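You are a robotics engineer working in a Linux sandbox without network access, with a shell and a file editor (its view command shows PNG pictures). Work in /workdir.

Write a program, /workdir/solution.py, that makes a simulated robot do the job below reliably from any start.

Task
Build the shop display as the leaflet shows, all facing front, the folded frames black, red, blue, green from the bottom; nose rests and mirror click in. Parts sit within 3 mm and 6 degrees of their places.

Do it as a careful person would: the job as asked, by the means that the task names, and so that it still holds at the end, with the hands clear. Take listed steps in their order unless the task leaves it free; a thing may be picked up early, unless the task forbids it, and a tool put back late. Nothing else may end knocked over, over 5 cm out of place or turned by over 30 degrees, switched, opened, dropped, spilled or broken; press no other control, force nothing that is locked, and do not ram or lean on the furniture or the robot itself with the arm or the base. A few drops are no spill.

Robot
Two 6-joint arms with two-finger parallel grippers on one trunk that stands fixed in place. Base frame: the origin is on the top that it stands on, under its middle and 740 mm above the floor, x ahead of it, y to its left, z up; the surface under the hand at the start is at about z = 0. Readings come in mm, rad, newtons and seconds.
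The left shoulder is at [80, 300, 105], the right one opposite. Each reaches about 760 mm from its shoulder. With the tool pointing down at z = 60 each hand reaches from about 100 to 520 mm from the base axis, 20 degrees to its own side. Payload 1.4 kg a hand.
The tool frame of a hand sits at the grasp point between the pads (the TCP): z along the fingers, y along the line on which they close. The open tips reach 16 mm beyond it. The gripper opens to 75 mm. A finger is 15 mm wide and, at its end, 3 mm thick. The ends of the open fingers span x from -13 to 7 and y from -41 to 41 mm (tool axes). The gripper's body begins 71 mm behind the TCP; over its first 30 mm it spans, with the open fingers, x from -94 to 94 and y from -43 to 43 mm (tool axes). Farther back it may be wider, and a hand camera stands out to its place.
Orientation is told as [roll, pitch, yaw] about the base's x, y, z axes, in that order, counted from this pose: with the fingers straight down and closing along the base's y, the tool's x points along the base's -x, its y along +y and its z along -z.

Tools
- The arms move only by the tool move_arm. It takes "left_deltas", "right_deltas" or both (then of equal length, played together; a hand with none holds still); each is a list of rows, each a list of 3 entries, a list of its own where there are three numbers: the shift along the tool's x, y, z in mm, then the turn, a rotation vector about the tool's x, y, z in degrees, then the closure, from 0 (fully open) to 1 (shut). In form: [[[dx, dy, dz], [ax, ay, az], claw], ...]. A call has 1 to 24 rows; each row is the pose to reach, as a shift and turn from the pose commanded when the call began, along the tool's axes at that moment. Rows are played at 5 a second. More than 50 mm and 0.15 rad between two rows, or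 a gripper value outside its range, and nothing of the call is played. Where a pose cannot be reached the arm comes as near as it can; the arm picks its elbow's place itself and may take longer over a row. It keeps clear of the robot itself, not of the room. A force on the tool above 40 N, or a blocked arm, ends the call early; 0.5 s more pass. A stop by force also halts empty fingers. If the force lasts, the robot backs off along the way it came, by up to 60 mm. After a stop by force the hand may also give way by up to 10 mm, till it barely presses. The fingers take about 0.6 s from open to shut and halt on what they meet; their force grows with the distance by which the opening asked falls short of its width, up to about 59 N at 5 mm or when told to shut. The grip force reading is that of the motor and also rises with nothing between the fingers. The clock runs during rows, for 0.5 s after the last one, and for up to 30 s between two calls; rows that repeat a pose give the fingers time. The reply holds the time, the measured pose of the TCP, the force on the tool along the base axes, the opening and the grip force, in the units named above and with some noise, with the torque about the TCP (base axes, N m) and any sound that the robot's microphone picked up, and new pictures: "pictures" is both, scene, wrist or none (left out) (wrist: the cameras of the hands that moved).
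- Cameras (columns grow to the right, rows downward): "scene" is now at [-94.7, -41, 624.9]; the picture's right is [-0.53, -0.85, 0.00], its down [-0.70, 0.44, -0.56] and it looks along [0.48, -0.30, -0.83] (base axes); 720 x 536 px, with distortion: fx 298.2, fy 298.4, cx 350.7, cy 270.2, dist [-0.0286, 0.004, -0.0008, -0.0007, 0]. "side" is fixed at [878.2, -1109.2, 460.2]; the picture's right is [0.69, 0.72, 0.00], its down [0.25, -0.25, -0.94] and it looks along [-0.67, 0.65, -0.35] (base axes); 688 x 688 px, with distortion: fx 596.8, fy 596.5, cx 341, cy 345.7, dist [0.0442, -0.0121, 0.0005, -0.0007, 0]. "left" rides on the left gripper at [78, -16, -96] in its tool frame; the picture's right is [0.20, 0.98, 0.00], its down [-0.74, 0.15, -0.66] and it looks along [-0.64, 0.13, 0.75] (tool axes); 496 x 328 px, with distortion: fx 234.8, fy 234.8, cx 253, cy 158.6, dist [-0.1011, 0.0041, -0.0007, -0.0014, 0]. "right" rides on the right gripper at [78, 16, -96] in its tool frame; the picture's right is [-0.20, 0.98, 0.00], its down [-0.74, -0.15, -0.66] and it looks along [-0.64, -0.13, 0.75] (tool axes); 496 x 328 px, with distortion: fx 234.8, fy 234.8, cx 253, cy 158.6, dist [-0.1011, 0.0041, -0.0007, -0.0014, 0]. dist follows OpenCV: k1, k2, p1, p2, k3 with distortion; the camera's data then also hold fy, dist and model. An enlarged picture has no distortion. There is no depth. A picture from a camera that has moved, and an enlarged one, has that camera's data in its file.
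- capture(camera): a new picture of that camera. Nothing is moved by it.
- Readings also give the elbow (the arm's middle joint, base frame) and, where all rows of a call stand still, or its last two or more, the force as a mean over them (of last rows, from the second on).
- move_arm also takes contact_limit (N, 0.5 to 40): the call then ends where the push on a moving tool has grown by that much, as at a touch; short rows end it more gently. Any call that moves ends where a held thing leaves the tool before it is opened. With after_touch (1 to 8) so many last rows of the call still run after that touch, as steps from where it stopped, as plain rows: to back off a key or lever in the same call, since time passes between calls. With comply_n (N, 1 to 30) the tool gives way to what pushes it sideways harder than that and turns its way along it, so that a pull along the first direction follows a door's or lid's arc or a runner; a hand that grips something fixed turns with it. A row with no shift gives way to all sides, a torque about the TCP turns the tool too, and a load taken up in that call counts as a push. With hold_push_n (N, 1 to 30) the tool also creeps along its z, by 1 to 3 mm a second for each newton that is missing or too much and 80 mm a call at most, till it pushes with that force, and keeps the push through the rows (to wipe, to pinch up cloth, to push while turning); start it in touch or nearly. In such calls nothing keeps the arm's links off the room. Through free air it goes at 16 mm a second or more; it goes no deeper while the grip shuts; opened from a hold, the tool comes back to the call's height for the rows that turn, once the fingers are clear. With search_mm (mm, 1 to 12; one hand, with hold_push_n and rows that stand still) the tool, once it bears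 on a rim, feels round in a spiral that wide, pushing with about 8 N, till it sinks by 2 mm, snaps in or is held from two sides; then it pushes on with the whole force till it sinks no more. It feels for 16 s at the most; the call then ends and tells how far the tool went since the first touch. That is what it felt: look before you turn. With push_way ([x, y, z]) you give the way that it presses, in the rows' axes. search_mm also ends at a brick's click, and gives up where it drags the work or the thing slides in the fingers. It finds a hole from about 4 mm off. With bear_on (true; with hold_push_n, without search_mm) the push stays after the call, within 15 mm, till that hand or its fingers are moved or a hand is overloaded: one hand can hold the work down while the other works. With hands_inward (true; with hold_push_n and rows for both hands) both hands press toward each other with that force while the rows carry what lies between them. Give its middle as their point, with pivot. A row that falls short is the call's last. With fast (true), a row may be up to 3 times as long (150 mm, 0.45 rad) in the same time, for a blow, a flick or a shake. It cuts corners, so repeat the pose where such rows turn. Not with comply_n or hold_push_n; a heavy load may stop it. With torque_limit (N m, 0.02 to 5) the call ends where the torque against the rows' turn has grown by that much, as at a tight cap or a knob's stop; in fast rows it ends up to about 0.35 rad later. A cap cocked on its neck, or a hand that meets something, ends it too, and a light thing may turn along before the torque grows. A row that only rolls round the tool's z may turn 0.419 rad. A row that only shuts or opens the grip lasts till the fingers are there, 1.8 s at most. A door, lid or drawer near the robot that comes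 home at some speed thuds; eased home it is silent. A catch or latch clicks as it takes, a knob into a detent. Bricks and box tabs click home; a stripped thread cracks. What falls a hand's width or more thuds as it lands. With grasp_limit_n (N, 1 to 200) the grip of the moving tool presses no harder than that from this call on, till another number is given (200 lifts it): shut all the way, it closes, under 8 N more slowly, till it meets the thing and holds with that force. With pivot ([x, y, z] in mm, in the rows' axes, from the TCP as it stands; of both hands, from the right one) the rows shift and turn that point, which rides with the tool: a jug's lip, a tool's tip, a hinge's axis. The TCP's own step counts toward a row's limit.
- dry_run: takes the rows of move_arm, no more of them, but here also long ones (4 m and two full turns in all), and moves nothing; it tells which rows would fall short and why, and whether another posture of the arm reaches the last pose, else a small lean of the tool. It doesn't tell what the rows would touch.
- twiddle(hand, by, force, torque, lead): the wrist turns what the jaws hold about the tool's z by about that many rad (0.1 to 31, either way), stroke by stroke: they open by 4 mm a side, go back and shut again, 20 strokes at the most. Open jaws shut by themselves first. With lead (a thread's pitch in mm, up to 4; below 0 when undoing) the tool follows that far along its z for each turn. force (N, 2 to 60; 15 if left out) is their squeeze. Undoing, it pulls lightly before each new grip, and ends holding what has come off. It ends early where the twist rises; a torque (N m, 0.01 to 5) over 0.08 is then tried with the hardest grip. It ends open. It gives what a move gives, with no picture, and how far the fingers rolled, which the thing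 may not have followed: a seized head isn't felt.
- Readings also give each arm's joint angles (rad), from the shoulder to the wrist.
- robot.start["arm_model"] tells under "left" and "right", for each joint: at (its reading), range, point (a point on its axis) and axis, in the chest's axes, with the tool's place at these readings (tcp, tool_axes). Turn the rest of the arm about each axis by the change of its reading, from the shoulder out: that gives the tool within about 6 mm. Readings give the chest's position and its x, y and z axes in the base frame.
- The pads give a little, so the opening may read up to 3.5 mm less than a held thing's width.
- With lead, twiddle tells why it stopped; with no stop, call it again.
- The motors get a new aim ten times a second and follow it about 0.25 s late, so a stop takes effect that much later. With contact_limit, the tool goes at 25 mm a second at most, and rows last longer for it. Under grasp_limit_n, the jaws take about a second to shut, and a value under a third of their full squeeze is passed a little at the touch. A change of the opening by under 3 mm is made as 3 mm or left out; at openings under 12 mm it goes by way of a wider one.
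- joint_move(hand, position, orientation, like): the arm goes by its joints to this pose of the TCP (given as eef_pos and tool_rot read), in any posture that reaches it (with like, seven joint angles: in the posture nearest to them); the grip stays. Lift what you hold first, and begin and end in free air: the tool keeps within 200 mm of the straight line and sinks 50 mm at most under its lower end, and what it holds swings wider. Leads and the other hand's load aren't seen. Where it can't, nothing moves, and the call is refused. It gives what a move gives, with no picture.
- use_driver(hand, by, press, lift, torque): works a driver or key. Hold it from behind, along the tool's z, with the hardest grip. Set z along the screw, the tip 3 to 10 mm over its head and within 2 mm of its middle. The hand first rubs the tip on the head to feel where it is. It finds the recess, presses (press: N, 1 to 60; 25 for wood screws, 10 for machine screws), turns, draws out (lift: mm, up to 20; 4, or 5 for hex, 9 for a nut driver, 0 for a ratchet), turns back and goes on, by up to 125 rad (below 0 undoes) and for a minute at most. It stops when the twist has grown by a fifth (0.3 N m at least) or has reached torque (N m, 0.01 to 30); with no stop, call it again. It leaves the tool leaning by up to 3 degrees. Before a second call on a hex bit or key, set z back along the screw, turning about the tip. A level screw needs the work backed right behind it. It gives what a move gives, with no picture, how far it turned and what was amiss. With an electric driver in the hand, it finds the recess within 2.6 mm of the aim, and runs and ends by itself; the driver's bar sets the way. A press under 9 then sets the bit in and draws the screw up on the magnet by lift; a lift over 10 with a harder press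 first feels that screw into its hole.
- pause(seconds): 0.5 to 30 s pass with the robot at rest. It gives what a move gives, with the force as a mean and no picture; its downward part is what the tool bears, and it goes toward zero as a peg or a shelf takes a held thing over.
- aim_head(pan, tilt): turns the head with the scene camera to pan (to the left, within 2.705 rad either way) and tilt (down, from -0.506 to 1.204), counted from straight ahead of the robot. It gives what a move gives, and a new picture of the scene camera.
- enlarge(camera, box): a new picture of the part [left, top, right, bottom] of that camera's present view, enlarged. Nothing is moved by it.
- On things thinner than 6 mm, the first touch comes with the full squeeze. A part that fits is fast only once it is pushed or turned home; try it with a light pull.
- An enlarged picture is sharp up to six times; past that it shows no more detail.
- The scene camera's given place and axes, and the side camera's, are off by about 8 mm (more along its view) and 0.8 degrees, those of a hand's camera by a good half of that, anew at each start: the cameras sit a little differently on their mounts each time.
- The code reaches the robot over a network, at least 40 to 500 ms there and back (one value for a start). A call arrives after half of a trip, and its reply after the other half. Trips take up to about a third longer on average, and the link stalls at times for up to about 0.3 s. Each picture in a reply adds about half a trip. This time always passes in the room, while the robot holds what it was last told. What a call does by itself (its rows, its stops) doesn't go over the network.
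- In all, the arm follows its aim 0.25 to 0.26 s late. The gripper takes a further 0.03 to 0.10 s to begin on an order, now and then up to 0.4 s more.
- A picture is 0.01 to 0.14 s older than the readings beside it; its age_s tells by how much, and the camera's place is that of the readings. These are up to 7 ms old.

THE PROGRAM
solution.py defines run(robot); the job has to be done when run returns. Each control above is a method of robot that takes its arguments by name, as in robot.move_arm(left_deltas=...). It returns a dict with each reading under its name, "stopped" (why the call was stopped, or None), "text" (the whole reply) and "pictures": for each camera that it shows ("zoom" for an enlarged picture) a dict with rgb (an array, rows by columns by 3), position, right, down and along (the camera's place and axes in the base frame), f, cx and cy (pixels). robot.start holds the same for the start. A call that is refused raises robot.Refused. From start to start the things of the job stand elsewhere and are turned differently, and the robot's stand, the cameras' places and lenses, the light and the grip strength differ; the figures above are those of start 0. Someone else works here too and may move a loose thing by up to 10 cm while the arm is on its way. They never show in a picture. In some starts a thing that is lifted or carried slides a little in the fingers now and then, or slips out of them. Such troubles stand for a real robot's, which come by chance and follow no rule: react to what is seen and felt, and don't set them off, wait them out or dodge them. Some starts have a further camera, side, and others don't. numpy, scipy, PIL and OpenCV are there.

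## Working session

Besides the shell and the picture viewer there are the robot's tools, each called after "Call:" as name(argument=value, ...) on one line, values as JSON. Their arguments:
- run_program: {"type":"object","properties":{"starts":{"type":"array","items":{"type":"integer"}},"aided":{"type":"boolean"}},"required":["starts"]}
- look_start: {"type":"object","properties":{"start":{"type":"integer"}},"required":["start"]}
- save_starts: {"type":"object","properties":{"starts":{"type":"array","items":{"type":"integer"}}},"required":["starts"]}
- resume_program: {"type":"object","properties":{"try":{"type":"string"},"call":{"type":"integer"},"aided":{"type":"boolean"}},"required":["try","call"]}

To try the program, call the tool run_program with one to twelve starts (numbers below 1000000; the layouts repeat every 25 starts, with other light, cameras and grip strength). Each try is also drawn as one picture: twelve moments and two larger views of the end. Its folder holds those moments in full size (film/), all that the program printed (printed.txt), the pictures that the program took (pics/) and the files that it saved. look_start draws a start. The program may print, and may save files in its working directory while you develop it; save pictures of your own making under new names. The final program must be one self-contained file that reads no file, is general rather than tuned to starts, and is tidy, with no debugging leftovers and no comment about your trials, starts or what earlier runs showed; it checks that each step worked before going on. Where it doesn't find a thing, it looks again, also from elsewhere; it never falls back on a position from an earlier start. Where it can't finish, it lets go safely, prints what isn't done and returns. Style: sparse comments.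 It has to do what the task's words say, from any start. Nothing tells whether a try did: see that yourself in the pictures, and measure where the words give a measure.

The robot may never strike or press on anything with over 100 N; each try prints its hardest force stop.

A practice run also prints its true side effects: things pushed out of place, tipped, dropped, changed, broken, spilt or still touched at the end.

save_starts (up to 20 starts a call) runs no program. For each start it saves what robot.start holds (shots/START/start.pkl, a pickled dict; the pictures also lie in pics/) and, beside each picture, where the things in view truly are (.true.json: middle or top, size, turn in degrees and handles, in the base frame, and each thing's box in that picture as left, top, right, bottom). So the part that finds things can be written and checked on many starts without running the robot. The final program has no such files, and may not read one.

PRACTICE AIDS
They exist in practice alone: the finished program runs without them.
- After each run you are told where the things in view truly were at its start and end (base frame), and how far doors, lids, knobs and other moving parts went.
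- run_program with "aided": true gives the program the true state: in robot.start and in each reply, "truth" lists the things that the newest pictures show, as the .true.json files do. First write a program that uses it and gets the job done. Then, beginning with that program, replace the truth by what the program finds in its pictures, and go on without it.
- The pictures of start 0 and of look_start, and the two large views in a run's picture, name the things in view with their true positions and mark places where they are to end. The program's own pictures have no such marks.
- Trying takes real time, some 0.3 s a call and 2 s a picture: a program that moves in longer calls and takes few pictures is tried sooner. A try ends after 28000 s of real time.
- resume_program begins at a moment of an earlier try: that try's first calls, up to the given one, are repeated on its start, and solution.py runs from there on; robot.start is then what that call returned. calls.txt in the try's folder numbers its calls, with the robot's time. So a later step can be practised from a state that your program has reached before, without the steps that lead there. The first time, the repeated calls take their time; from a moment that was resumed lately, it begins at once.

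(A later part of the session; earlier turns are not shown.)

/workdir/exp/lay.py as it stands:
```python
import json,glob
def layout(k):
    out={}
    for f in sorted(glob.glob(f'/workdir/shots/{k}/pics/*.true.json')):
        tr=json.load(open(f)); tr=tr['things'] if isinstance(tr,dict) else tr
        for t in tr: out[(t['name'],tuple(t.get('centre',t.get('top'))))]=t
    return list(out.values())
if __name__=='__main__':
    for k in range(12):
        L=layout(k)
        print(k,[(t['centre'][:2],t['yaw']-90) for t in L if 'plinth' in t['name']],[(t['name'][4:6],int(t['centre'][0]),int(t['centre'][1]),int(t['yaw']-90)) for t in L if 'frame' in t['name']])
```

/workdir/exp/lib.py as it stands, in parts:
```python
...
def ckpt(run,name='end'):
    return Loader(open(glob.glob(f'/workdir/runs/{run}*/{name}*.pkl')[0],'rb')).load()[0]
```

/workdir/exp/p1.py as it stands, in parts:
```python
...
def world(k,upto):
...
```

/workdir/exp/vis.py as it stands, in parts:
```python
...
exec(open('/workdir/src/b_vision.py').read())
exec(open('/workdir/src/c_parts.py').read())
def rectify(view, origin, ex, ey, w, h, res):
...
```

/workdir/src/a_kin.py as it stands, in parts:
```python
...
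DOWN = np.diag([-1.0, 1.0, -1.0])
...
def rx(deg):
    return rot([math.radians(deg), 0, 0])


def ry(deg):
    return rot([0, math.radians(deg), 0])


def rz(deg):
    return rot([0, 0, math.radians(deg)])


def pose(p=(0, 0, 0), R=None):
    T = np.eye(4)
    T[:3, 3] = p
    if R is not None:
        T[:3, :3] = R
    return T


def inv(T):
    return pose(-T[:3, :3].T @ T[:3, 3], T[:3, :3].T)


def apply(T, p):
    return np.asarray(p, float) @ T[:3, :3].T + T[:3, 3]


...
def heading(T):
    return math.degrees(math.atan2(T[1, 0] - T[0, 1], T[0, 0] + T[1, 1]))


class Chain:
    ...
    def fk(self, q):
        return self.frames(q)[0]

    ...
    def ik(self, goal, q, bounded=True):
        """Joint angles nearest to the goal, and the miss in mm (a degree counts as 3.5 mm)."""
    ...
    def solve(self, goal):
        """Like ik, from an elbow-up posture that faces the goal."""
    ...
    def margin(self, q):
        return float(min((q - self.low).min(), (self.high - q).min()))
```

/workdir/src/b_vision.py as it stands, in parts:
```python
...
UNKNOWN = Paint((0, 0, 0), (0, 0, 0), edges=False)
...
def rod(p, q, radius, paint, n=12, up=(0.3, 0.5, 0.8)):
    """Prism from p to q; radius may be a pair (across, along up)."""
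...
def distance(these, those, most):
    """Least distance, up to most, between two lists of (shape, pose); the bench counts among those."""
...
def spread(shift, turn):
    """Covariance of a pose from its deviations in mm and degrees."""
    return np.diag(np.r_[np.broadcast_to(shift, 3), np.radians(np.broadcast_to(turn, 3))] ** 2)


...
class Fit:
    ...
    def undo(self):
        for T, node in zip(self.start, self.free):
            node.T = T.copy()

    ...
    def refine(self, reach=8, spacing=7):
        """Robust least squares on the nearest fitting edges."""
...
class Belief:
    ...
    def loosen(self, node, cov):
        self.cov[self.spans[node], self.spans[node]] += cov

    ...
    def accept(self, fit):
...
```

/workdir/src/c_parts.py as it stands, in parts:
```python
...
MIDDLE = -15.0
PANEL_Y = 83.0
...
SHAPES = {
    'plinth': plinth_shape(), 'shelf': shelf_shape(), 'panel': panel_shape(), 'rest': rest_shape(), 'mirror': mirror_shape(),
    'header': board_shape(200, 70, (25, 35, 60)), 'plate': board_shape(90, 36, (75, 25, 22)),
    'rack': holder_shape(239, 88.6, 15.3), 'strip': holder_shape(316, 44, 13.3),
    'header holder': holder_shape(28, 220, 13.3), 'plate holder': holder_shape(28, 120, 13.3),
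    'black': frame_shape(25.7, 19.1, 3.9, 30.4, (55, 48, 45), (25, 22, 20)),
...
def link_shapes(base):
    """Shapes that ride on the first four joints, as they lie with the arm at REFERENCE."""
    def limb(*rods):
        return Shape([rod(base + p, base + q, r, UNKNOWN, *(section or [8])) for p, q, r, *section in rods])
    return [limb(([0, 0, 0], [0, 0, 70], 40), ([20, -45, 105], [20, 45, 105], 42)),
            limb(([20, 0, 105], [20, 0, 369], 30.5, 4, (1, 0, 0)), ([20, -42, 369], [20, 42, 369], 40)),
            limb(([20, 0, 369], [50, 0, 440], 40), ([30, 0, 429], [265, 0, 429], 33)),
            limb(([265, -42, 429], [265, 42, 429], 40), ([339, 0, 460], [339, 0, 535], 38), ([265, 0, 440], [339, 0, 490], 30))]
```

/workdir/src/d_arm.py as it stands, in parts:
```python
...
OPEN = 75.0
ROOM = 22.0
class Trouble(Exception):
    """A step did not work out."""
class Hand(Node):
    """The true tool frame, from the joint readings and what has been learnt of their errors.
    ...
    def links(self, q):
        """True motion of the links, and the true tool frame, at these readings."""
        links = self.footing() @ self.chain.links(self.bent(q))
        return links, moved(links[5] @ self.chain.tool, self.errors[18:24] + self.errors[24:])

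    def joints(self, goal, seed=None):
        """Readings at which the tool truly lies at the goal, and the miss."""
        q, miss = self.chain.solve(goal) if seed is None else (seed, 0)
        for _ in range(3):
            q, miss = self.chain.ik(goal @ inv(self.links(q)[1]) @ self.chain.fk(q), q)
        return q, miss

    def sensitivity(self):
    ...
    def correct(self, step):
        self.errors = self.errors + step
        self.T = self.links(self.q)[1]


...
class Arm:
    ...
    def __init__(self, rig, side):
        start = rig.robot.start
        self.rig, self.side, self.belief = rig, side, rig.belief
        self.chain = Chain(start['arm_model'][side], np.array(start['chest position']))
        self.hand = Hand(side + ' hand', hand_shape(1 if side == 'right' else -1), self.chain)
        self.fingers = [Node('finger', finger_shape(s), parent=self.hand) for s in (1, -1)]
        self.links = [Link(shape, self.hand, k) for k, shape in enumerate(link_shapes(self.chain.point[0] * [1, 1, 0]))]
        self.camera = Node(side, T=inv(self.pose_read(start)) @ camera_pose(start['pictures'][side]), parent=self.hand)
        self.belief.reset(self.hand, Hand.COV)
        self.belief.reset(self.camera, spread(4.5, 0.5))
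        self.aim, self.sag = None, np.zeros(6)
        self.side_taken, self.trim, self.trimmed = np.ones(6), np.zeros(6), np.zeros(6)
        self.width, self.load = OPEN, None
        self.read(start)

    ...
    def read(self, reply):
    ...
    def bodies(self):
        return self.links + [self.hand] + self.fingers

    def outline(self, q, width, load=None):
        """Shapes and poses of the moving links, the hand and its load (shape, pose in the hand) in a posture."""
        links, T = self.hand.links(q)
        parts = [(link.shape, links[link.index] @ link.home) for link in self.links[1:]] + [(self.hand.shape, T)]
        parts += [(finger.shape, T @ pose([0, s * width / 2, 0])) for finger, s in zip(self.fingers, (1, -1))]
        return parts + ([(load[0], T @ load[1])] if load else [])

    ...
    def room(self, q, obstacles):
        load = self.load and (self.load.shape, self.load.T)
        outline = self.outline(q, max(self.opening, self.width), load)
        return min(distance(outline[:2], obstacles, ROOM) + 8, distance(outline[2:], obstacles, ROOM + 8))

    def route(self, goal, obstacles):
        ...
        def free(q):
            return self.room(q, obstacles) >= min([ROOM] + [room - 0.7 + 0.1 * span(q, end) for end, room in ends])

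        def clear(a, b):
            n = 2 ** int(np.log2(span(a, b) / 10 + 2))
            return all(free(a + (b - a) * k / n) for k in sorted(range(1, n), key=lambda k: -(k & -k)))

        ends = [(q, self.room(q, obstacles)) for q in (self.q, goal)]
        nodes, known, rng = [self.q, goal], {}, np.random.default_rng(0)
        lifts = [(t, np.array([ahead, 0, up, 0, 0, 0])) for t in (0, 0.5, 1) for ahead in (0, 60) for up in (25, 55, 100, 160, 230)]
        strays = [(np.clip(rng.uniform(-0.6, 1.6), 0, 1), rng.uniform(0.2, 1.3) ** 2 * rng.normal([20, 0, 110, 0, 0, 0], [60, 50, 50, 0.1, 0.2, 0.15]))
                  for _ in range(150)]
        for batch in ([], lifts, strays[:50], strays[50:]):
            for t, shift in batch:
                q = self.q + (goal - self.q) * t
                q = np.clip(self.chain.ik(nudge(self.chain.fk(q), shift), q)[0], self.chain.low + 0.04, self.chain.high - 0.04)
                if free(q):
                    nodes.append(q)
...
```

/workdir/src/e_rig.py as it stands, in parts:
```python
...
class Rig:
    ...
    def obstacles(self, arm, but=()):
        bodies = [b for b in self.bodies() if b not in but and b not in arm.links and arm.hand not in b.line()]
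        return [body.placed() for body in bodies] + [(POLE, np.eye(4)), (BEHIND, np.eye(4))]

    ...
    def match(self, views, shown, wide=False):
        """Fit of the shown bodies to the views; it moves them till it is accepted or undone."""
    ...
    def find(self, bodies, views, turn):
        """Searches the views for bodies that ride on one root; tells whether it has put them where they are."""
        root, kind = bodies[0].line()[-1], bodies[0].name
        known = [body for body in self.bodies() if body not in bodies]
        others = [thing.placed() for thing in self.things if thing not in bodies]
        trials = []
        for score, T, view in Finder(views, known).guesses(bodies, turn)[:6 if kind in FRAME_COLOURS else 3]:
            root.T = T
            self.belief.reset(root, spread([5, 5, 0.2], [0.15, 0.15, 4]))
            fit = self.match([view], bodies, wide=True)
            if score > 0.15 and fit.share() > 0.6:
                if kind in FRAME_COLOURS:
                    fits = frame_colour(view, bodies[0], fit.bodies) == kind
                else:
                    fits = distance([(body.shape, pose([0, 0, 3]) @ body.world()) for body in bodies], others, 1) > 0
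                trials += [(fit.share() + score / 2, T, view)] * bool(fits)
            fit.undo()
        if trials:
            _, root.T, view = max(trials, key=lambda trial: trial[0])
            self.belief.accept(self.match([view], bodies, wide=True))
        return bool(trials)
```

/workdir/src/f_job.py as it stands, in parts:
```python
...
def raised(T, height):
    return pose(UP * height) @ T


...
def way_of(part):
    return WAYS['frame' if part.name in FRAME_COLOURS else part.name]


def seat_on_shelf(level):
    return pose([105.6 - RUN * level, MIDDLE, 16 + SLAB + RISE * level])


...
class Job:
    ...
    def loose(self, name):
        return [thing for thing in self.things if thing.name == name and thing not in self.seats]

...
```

```bash
cd /workdir/exp && cat > p2.py <<'E'
from p1 import *
def setup(x,y,yaw):
    job=world(9,0); job.plinth.parent.T=pose([x,y,0],rz(yaw))
    for p,s in zip(job.loose('panel'),(1,-1)):
        p.parent,p.T=job.plinth,pose([-11.5,MIDDLE+s*PANEL_Y,0]); job.seats[p]=p.T
    return job
def merit(job,arm,part,T,G,lift):
    way=way_of(part); obstacles=[o for o,b in zip(job.rig.obstacles(arm,[part]+job.rig.left.bodies()+job.rig.right.bodies()),range(999))]
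    m=9;q=None
    for tool,width,at in ((raised(T,lift)@G,way.thick,raised(T,lift)),(T@G,way.gape,T)):
        q,miss=arm.hand.joints(tool,q); o=arm.outline(q,width)
        m=min(m,9-10*miss,60*arm.chain.margin(q)+.5)
        if m<0: return '  .'
        d=distance(o[:4],obstacles+[(part.shape,at)],9); f=4*distance(o[4:],obstacles,8)+2
        if d<0: return '  x'
        if f<0: return '  f'
        m=min(m,d,f)
    return '%3d'%m
if __name__=='__main__':
  job=setup(266,-313,0); part=job.loose('shelf')[0]
  for s in job.loose('shelf')[1:]: job.things.remove(s)
  tilts=[-38,-30,-20,-10,0,10,20,30]
  P=job.plinth.world()
  for side,yaws in (('right',(90,-90)),('left',(90,-90))):
    arm=getattr(job.rig,side)
    for nm,T,lift in [('pick430',pose([430,-70,0]),16),('pick350',pose([350,-70,0]),16),('pick180',pose([180,-70,0]),16)]+[('seat%d'%k,P@pose([93.6-58*k,MIDDLE,16+30*k]),14) for k in (0,2,3)]:
        print(side,nm)
        for y in (-60,-30,0,30,60):
            print('  y%4d'%y,' | '.join(''.join(merit(job,arm,part,T,pose((0,y,10.5),rx(t)@rz(yaw)@DOWN)@pose([0,0,-8]),lift) for t in tilts) for yaw in yaws))
E
time python p2.py
```

```text
right pick430
  y -60   .  .  x  x  x  x  x  x |   .  .  .  x  x  x  f  f
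  y -30   .  .  .  x  x  x  x  x |   .  .  .  x  x  x  x  f
  y   0   .  .  .  x  x  x  x  x |   .  .  .  .  x  x  x  x
  y  30   .  .  .  .  x  x  x  x |   .  .  .  .  .  x  x  x
  y  60   .  .  .  .  x  x  x  x |   .  .  .  .  .  .  .  x
right pick350
  y -60   .  x  x  x  x  7  4  1 |   .  .  .  .  5  0  x  x
  y -30   .  x  x  x  x  2  5  x |   .  .  .  .  0  4  6  f
  y   0   .  .  x  x  x  x  4  4 |   .  .  .  .  .  .  3  3
  y  30   .  .  x  x  x  x  x  4 |   .  .  .  .  .  .  .  0
  y  60   .  .  .  x  x  x  x  0 |   .  .  .  .  .  .  .  .
right pick180
  y -60   x  f  6  8  4  x  x  x |   .  .  .  .  .  .  .  x
  y -30   x  f  6  8  8  8  x  x |   .  .  .  .  .  .  .  .
  y   0   .  f  6  8  8  8  5  4 |   .  .  .  .  .  .  .  .
  y  30   .  f  5  8  8  8  5  4 |   .  .  .  .  .  .  .  .
  y  60   .  .  x  x  3  8  5  4 |   .  .  .  .  .  .  .  .
right seat0
  y -60   x  8  8  8  8  8  8  0 |   8  8  8  8  8  7  1  f
  y -30   x  f  f  8  8  8  8  6 |   8  8  8  8  8  8  f  f
  y   0   x  f  f  8  8  8  8  8 |   8  8  8  8  8  8  f  f
  y  30   x  f  f  8  8  8  8  8 |   6  8  8  8  8  8  f  f
  y  60   x  x  1  7  8  8  8  8 |   f  2  8  8  8  8  8  8
right seat2
  y -60   x  8  8  8  8  5  .  . |   8  8  8  8  8  7  1  .
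  y -30   x  f  f  8  8  6  1  . |   8  8  8  8  8  8  f  f
  y   0   f  f  f  8  8  7  3  . |   2  6  8  8  8  8  f  f
  y  30   f  f  f  8  8  8  6  2 |   .  1  6  8  8  8  f  f
  y  60   .  f  1  7  8  8  8  6 |   .  .  3  7  8  8  8  7
right seat3
  y -60   .  .  .  .  .  .  .  . |   3  6  f  f  f  .  .  .
  y -30   .  .  .  .  .  .  .  . |   .  .  2  2  f  .  .  .
  y   0   .  .  .  .  .  .  .  . |   .  .  .  .  .  .  .  .
  y  30   .  .  .  .  .  .  .  . |   .  .  .  .  .  .  .  .
  y  60   .  .  .  .  .  .  .  . |   .  .  .  .  .  .  .  .
left pick430
  y -60   .  .  .  .  .  .  .  . |   4  4  .  .  .  .  .  .
  y -30   .  .  .  .  .  .  .  . |   4  4  .  .  .  .  .  .
  y   0   .  .  .  .  .  .  .  . |   4  4  5  .  .  .  .  .
  y  30   .  .  .  .  .  .  .  . |   2  4  5  6  .  .  .  .
  y  60   .  .  .  .  .  .  .  . |   4  4  5  8  .  .  .  .
left pick350
  y -60   .  .  .  .  .  .  .  . |   4  4  5  .  .  .  .  .
  y -30   .  .  .  .  .  .  .  . |   4  4  5  8  .  .  .  .
  y   0   .  .  .  .  .  .  .  . |   4  4  5  8  .  .  .  .
  y  30   .  .  .  .  .  .  .  . |   2  4  5  8  8  .  .  .
  y  60   .  .  .  .  .  .  .  . |   4  4  5  8  8  1  .  .
left pick180
  y -60   .  .  .  .  .  .  .  . |   4  4  5  8  x  .  .  .
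  y -30   .  .  .  .  .  .  .  . |   4  4  5  8  8  .  .  .
  y   0   .  .  .  .  .  .  .  . |   4  4  5  8  8  x  .  .
  y  30   .  .  .  .  .  .  .  . |   0  4  3  5  8  8  .  .
  y  60   .  .  .  .  .  .  .  . |   x  4  5  3  3  7  3  .
left seat0
  y -60   .  .  .  .  .  .  .  . |   .  .  .  .  .  .  .  .
  y -30   .  .  .  .  .  .  .  . |   .  .  .  .  .  .  .  .
  y   0   .  .  .  .  .  .  .  . |   .  .  .  .  .  .  .  .
  y  30   .  .  .  .  .  .  .  . |   .  .  .  .  .  .  .  .
  y  60   .  .  .  .  .  .  .  . |   .  .  .  .  .  .  .  .
left seat2
  y -60   .  .  .  .  .  .  .  . |   .  .  .  .  .  .  .  .
  y -30   .  .  .  .  .  .  .  . |   .  .  .  .  .  .  .  .
  y   0   .  .  .  .  .  .  .  . |   .  .  .  .  .  .  .  .
  y  30   .  .  .  .  .  .  .  . |   .  .  .  .  .  .  .  .
  y  60   .  .  .  .  .  .  .  . |   .  .  .  .  .  .  .  .
left seat3
  y -60   .  .  .  .  .  .  .  . |   .  .  .  .  .  .  .  .
  y -30   .  .  .  .  .  .  .  . |   .  .  .  .  .  .  .  .
  y   0   .  .  .  .  .  .  .  . |   .  .  .  .  .  .  .  .
  y  30   .  .  .  .  .  .  .  . |   .  .  .  .  .  .  .  .
  y  60   .  .  .  .  .  .  .  . |   .  .  .  .  .  .  .  .
real	0m15.663s
user	0m15.795s
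sys	0m0.044s
```

```bash
cd /workdir/exp && cat > p3.py <<'E'
from p2 import *
def G_(pad,yaw,tilt,pitch): return pose(pad,ry(-pitch)@rz(yaw)@ry(tilt)@DOWN)@pose([0,0,-8])
def best(job,arm,part,T,lift,pads,yaws,tilts,pitches):
    for p in pitches:
        b=None
        for pad in pads:
            for yaw in yaws:
                for t in tilts:
                    m=merit(job,arm,part,T,G_(pad,yaw,t,p),lift).strip()
                    if m.isdigit() and int(m)>=3 and (b is None or int(m)>b[0]): b=(int(m),pad[1],yaw,t,p)
                if b and b[0]>=8: break
        if b: return '%d y%d %d t%d p%d'%b
    return '-'
for x in (266,280,295,310):
  for y in (-313,-345):
    job=setup(x,y,0); arm=job.rig.right; P=job.plinth.world()
    sh=job.loose('shelf'); re=job.loose('rest'); 
    for s in sh[1:]: job.things.remove(s)
    pads=[(0,v,10.5) for v in (0,-30,30,-55,55)]
    out=[best(job,arm,sh[0],T,l,pads,[90,-90],[0,-10,10,-20,20],[0,4,8,12,16,20]) for T,l in ((pose([435,-70,0]),16),(P@pose([93.6-174,MIDDLE,106]),14))]
    for k,s in enumerate(sh):
        s.parent,s.T=job.plinth,pose([93.6-58*k,MIDDLE,16+30*k]); job.seats[s]=s.T
        if k: job.things.append(s)
    for T,l in ((re[3].world(),14),(re[2].world(),14),(P@seat_on_shelf(3),9)):
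        out.append(best(job,arm,re[3 if len(out)!=3 else 2],T,l,[(0,0,15)],[90,-90],[0,-10,10,-20,20,-30,30],[0,4,8,12,16,20])+' / '+best(job,arm,re[3 if len(out)!=3 else 2],T,l,[(0,0,13)],[0],[0,-10,-20,-30,-40],[0,5,-5]))
    h=job.loose('header')[0]; h.parent,h.T=job.plinth,pose([-127.5,-15,139])
    m=job.loose('mirror')[0]; m.parent,m.T=job.plinth,pose([-90,100,0])
    f=job.loose('black')[0]
    for k in (0,1,3): out.append(best(job,arm,f,P@seat_on_shelf(k),16,[(-6,-48,35),(-6,-60,35)],[-90],[-15,-25,-35,-5,5],[0,4,8,12,16,20,25]))
    print(x,y,' | '.join(out),flush=True)
E
echo "farshelf | topshelf | rest400 | rest335 | toprest | frame0 | frame1 | frame3"; time python p3.py
```

```text
farshelf | topshelf | rest400 | rest335 | toprest | frame0 | frame1 | frame3
266 -313 - | 4 y-30 -90 t-10 p4 | - / - | 3 y0 90 t0 p20 / 3 y0 0 t-40 p0 | 4 y0 -90 t-10 p8 / 8 y0 0 t-20 p0 | 6 y-48 -90 t-35 p0 | 8 y-48 -90 t-15 p0 | 3 y-60 -90 t-25 p4
266 -345 - | 7 y-30 -90 t-20 p0 | 5 y0 90 t-10 p8 / 8 y0 0 t-40 p0 | 7 y0 90 t-10 p0 / 8 y0 0 t-20 p0 | 4 y0 -90 t-10 p4 / 8 y0 0 t-20 p0 | 7 y-48 -90 t-35 p4 | 8 y-48 -90 t-15 p0 | 7 y-60 -90 t-35 p0
280 -313 - | 3 y-30 -90 t-10 p0 | 4 y0 90 t0 p20 / 4 y0 0 t-40 p0 | 3 y0 90 t-10 p0 / 8 y0 0 t-30 p0 | 3 y0 -90 t-10 p4 / 8 y0 0 t-20 p0 | 8 y-48 -90 t-25 p0 | 8 y-48 -90 t-15 p0 | 3 y-60 -90 t-15 p4
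280 -345 3 y55 90 t0 p4 | 8 y-30 -90 t-20 p0 | 8 y0 90 t-20 p0 / 8 y0 0 t-20 p0 | 8 y0 90 t-10 p0 / 8 y0 0 t-10 p0 | 3 y0 -90 t-10 p0 / 8 y0 0 t-20 p0 | 8 y-48 -90 t-25 p0 | 8 y-48 -90 t-15 p0 | 8 y-60 -90 t-35 p0
295 -313 7 y-55 -90 t10 p0 | 4 y-30 -90 t-10 p0 | 7 y0 90 t-10 p8 / 8 y0 0 t-30 p0 | 8 y0 90 t-10 p0 / 8 y0 0 t-10 p0 | 4 y0 -90 t-10 p4 / 8 y0 0 t-20 p0 | 8 y-48 -90 t-15 p0 | 8 y-48 -90 t-15 p0 | 3 y-48 -90 t-25 p4
295 -345 7 y30 90 t0 p0 | 8 y-30 -90 t-20 p0 | 8 y0 90 t-20 p0 / 8 y0 0 t-20 p0 | 8 y0 90 t-10 p0 / 8 y0 0 t-10 p0 | 4 y0 -90 t-10 p0 / 8 y0 0 t-20 p0 | 8 y-48 -90 t-15 p0 | 8 y-48 -90 t-15 p0 | 8 y-60 -90 t-35 p0
310 -313 8 y-30 -90 t10 p0 | 5 y-30 -90 t-10 p0 | 8 y0 90 t-20 p0 / 8 y0 0 t-20 p0 | 8 y0 90 t-10 p0 / 8 y0 0 t-10 p0 | 5 y0 -90 t0 p4 / 8 y0 0 t-20 p0 | 8 y-48 -90 t-15 p0 | 8 y-48 -90 t-15 p0 | 3 y-48 -90 t-15 p4
310 -345 8 y0 90 t0 p0 | 8 y-30 -90 t-20 p0 | 8 y0 90 t-20 p0 / 8 y0 0 t-20 p0 | 8 y0 90 t-10 p0 / 8 y0 0 t-10 p0 | 5 y0 -90 t-20 p0 / 8 y0 0 t-20 p0 | 8 y-48 -90 t-15 p0 | 8 y-48 -90 t-15 p0 | 8 y-60 -90 t-35 p0
real	0m18.307s
user	0m18.335s
sys	0m0.116s
```

```bash
cd /workdir/exp && cat > c3.py <<'E'
from lib import *
job=ckpt('009'); arm=job.rig.right; h=arm.hand
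print('footing',h.errors[:3],np.degrees(h.errors[3:6]),'zeros',h.errors[6:12]*1e3,'give',h.errors[12:18]*1e3,'mount',h.errors[18:21],np.degrees(h.errors[21:24]))
B=job.belief; print('sd',np.sqrt(np.diag(B.cov)[B.spans[h]])[:12]*np.r_[1,1,1,[57.3]*3,[1e3]*6])
def axisdist(L,W):
    A=L[1]@arm.links[1].home; P=apply(inv(A)@W,SHAPES['panel'].points)-[80,-300,0]
    P=P[(P[:,2]>105)&(P[:,2]<369)]; k=np.linalg.norm(P[:,:2],axis=1).argmin(); return P[k],np.linalg.norm(P[k,:2])
print('belief',axisdist(h.links(arm.q)[0],job.things[8].world()))
# condition on exact footing
s=B.spans[h]; H=np.zeros((6,len(B.cov))); H[:,s.start:s.start+6]=np.eye(6)
K=B.cov@H.T@np.linalg.inv(H@B.cov@H.T+spread(.2,.03)); step=K@(-h.errors[:6])
print('chi2',h.errors[:6]@np.linalg.solve(Hand.COV[:6,:6]-H@B.cov@H.T+1e-9*np.eye(6),h.errors[:6]))
for n,sp in B.spans.items(): n.correct(step[sp])
print('zeros',h.errors[6:12]*1e3)
for t in job.things[6:12]: print(t.name,t.world()[:3,3],heading(t.world()))
print('cond',axisdist(h.links(arm.q)[0],job.things[8].world()))
E
python c3.py
```

```text
footing [ 9.3   3.72 -0.02] [-0.14 -0.74 -0.56] zeros [-18.72  12.42 -10.24   5.34 -33.59 -42.38] give [ 0.    0.29  1.11  9.72 15.26  0.  ] mount [-0.37  0.17  0.03] [ 0.13 -0.05 -0.05]
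sd [ 1.45  1.57  1.51  0.08  0.23  0.85 15.18  5.62  9.17  6.03  2.48  6.52]
belief (array([ 22.71, -22.27, 233.36]), np.float64(31.804674616895625))
chi2 16.781479112749462
zeros [-23.18  11.03 -20.92  14.62 -31.62 -40.31]
plinth [ 317.48 -327.07   19.68] -1.3824181654518344
rack [ 282.21 -532.05    0.17] -0.7950785419962308
panel [ 307.76 -258.78   19.38] -1.3875944091098995
panel [ 303.55 -425.     19.25] -1.3422756876303619
shelf [405.47 -77.55  -0.06] -1.0135573822294817
shelf [198.68 -58.34   0.01] -3.168555137134629
cond (array([ 22.53, -22.33, 234.96]), np.float64(31.719478659615508))
```

```bash
cd /workdir && python - <<'E'
s=open('src/c_parts.py').read()
s=s.replace("""rod(base + p, base + q, r, UNKNOWN, *(section or [8])) for p, q, r, *section in rods""","rod(base + p, base + q, r, UNKNOWN, 8) for p, q, r in rods").replace("30.5, 4, (1, 0, 0))","34)")
open('src/c_parts.py','w').write(s)
E
cd exp && cat > p4.py <<'E'
from p2 import *
def G_(pad,yaw,tilt,pitch): return pose(pad,ry(-pitch)@rz(yaw)@ry(tilt)@DOWN)@pose([0,0,-8])
job=setup(266,-313,0); arm=job.rig.right; print(arm.chain.low,arm.chain.high)
def need(T,pad,yaw,t):
    for p in range(-8,25,1):
        q,miss=arm.hand.joints(T@G_(pad,yaw,t,p))
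        if miss<0.3 and arm.chain.margin(q)>0.04: return '%3d'%p
    return '  .'
for x,y,w in ((266,-313,0),(266,-313,6),(266,-345,-6),(316,-313,0)):
    T=pose([x,y,20],rz(w))@pose([93.6-174,MIDDLE,106+13]); print(x,y,w)
    for v in (-65,-30,0,30,65): print('  y%4d'%v,' | '.join(''.join(need(T,(0,v,10.5),yaw,t) for t in (-30,-20,-10,0,10,20,30)) for yaw in (90,-90)))
E
python p4.py
```

```text
[-2.58 -1.54  0.03 -1.54  0.03 -2.06] [3.02 2.06 3.05 1.54 3.11 2.06]
266 -313 0
  y -65   .  .  .  .  5  4  8 |  -7 -7 -5  1 11  .  .
  y -30   .  .  . 13 11 17  . |   7  1  1  5 14  .  .
  y   0   .  . 19 13 16  .  . |   . 11  7  9 18  .  .
  y  30   .  . 12 11 20  .  . |   .  . 13 11 19  .  .
  y  65   .  8  5  8 17  .  . |   .  . 23 13 14  .  .
266 -313 6
  y -65   .  .  .  .  2 -1 -1 |  -8 -8 -8 -2 10  .  .
  y -30   .  .  . 13  8 10 21 |  -2 -4 -2  2 13  .  .
  y   0   .  .  . 14 14  .  . |  13  4  3  6 17  .  .
  y  30   .  . 18 13 20  .  . |   . 15  9 10  .  .  .
  y  65   . 17 10 11  .  .  . |   .  . 17 13 21  .  .
266 -345 -6
  y -65   .  .  .  .  2  0  1 |  -8 -8 -7 -1 10  .  .
  y -30   .  .  . 11  8 10 23 |   2 -2 -1  3 12  .  .
  y   0   .  . 20 12 12  .  . |  19  7  4  6 14  .  .
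  y  30   .  . 13 11 16  .  . |   . 18 10  9 16  .  .
  y  65   . 10  6  8 15  .  . |   .  . 17 11 14  .  .
316 -313 0
  y -65   .  .  .  1 -3 -5 -6 |  -8 -8 -6 -3  3 13  .
  y -30   .  .  7  2 -1 -1  1 |  -1 -3 -3 -1  3 10 23
  y   0   . 11  4  2  1  3  7 |   7  2  0  0  3  8 17
  y  30  16  6  2  1  2  6 12 |   .  7  2  1  2  5 11
  y  65   4  0 -1  0  3  9 19 |   . 13  5  2  1  2  5
```

```bash
cd /workdir && python - <<'E'
s=open('src/d_arm.py').read()
s=s.replace("""        q, miss = self.chain.solve(goal) if seed is None else (seed, 0)
        for _ in range(3):
            q, miss = self.chain.ik(goal @ inv(self.links(q)[1]) @ self.chain.fk(q), q)
        return q, miss""","""        q, miss = self.chain.solve(goal) if seed is None else (seed, 0)
        for most in (50, 3, 3):
            if miss < most:
                q, miss = self.chain.ik(goal @ inv(self.links(q)[1]) @ self.chain.fk(q), q)
        return q, miss""")
s=s.replace("""        return min(distance(outline[:2], obstacles, ROOM) + 8, distance(outline[2:], obstacles, ROOM + 8))""",
"""        return min(1.6 * distance(outline[:2], obstacles, ROOM), distance(outline[2:], obstacles, ROOM + 8))""")
s=s.replace("""        nodes, known, rng = [self.q, goal], {}, np.random.default_rng(0)
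""","""        if ends[1][1] < 0:
            raise Trouble(f'no room for the {self.side} arm where it is to go')
        nodes, known, rng = [self.q, goal], {}, np.random.default_rng(0)
""")
s=s.replace("""        self.width, self.load = OPEN, None
""","""        self.width, self.load, self.hold = OPEN, None, None
""")
open('src/d_arm.py','w').write(s)

s=open('src/e_rig.py').read()
s=s.replace("""            _, root.T, view = max(trials, key=lambda trial: trial[0])
            self.belief.accept(self.match([view], bodies, wide=True))
""","""            _, root.T, view = max(trials, key=lambda trial: trial[0])
            rough = self.match([view], bodies, wide=True)
            found = [node.T for node in rough.free]
            rough.undo()
            self.belief.loosen(root, spread([60, 60, 0], [0, 0, 20]))
            fit = self.belief.fit([view], rough.bodies, bodies)
            for node, T in zip(fit.free, found):
                node.T = T
            fit.refine(4)
            self.belief.accept(fit)
""")
open('src/e_rig.py','w').write(s)
E
cd exp; cat > p5.py <<'E'
from p2 import *
job=setup(266,-313,0); R,L=job.rig.right,job.rig.left
for k,s in enumerate(job.loose('shelf')): s.parent,s.T=job.plinth,pose([93.6-58*k,MIDDLE,16+30*k])
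h=job.loose('header')[0]; h.parent,h.T=job.plinth,pose([-127.5,-15,139])
m=job.loose('mirror')[0]; m.parent,m.T=job.plinth,pose([-90,100,0])
for q in ([0.1,1.3,1.54],[0.2,1.25,1.5],[0.3,1.2,1.5],[0.15,1.45,1.4],[0,1.5,1.4]):
  for j in (-1.1,-0.9,0,0.9,1.2):
    Q=np.r_[j,q,1.57,0]; T=R.chain.fk(Q); print(Q,T[:3,3].round(),T[:3,2],why(R,Q,30))
E
python p5.py
```

```text
[-1.1   0.1   1.3   1.54  1.57  0.  ] [ 188. -552.  224.] [ 0.09 -0.18 -0.98] m-0.00(J4) 
[-0.9   0.1   1.3   1.54  1.57  0.  ] [ 236. -521.  224.] [ 0.13 -0.16 -0.98] m-0.00(J4) upper-header:19.3
[0.   0.1  1.3  1.54 1.57 0.  ] [ 343. -300.  224.] [ 0.2   0.   -0.98] m-0.00(J4) upper-header:6.5
[0.9  0.1  1.3  1.54 1.57 0.  ] [236. -79. 224.] [ 0.12  0.16 -0.98] m-0.00(J4) upper-header:18.1 upper-panel:22.0
[1.2  0.1  1.3  1.54 1.57 0.  ] [162. -37. 224.] [ 0.07  0.19 -0.98] m-0.00(J4) upper-panel:21.1
[-1.1   0.2   1.25  1.5   1.57  0.  ] [ 201. -577.  209.] [ 0.09 -0.17 -0.98] m0.04(J4) upper-header:19.2
[-0.9   0.2   1.25  1.5   1.57  0.  ] [ 253. -544.  209.] [ 0.12 -0.15 -0.98] m0.04(J4) upper-header:11.2
[0.   0.2  1.25 1.5  1.57 0.  ] [ 371. -300.  209.] [ 0.19  0.   -0.98] m0.04(J4) upper-header:-5.7
[0.9  0.2  1.25 1.5  1.57 0.  ] [253. -56. 209.] [ 0.12  0.15 -0.98] m0.04(J4) upper-header:9.9 upper-panel:15.7
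[1.2  0.2  1.25 1.5  1.57 0.  ] [173. -10. 209.] [ 0.07  0.18 -0.98] m0.04(J4) upper-panel:17.6
[-1.1   0.3   1.2   1.5   1.57  0.  ] [ 209. -593.  190.] [ 0.06 -0.13 -0.99] m0.04(J4) upper-header:13.6
[-0.9   0.3   1.2   1.5   1.57  0.  ] [ 264. -557.  190.] [ 0.09 -0.11 -0.99] m0.04(J4) upper-header:3.2
[0.   0.3  1.2  1.5  1.57 0.  ] [ 388. -300.  190.] [ 0.14  0.   -0.99] m0.04(J4) upper-header:-17.3 upper-panel:14.6
[0.9  0.3  1.2  1.5  1.57 0.  ] [264. -43. 190.] [ 0.09  0.11 -0.99] m0.04(J4) upper-header:2.8 upper-panel:8.1
[1.2  0.3  1.2  1.5  1.57 0.  ] [179.   6. 190.] [ 0.05  0.13 -0.99] m0.04(J4) upper-panel:14.3 upper-header:17.6
[-1.1   0.15  1.45  1.4   1.57  0.  ] [ 195. -564.  175.] [ 0.06 -0.13 -0.99] m0.14(J4) 
[-0.9   0.15  1.45  1.4   1.57  0.  ] [ 244. -532.  175.] [ 0.09 -0.11 -0.99] m0.14(J4) upper-header:15.4
[0.   0.15 1.45 1.4  1.57 0.  ] [ 356. -300.  175.] [ 0.14  0.   -0.99] m0.14(J4) upper-header:0.7
[0.9  0.15 1.45 1.4  1.57 0.  ] [244. -68. 175.] [ 0.09  0.11 -0.99] m0.14(J4) upper-header:14.1 upper-panel:19.0
[1.2  0.15 1.45 1.4  1.57 0.  ] [167. -24. 175.] [ 0.05  0.13 -0.99] m0.14(J4) upper-panel:19.3
[-1.1   0.    1.5   1.4   1.57  0.  ] [ 185. -545.  203.] [ 0.11 -0.21 -0.97] m0.14(J4) 
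[-0.9   0.    1.5   1.4   1.57  0.  ] [ 231. -515.  203.] [ 0.15 -0.19 -0.97] m0.14(J4) 
[0.   0.   1.5  1.4  1.57 0.  ] [ 335. -300.  203.] [ 0.24  0.   -0.97] m0.14(J4) upper-header:19.4
[0.9  0.   1.5  1.4  1.57 0.  ] [231. -85. 203.] [ 0.15  0.19 -0.97] m0.14(J4) 
[1.2  0.   1.5  1.4  1.57 0.  ] [160. -44. 203.] [ 0.09  0.22 -0.97] m0.14(J4) 
```

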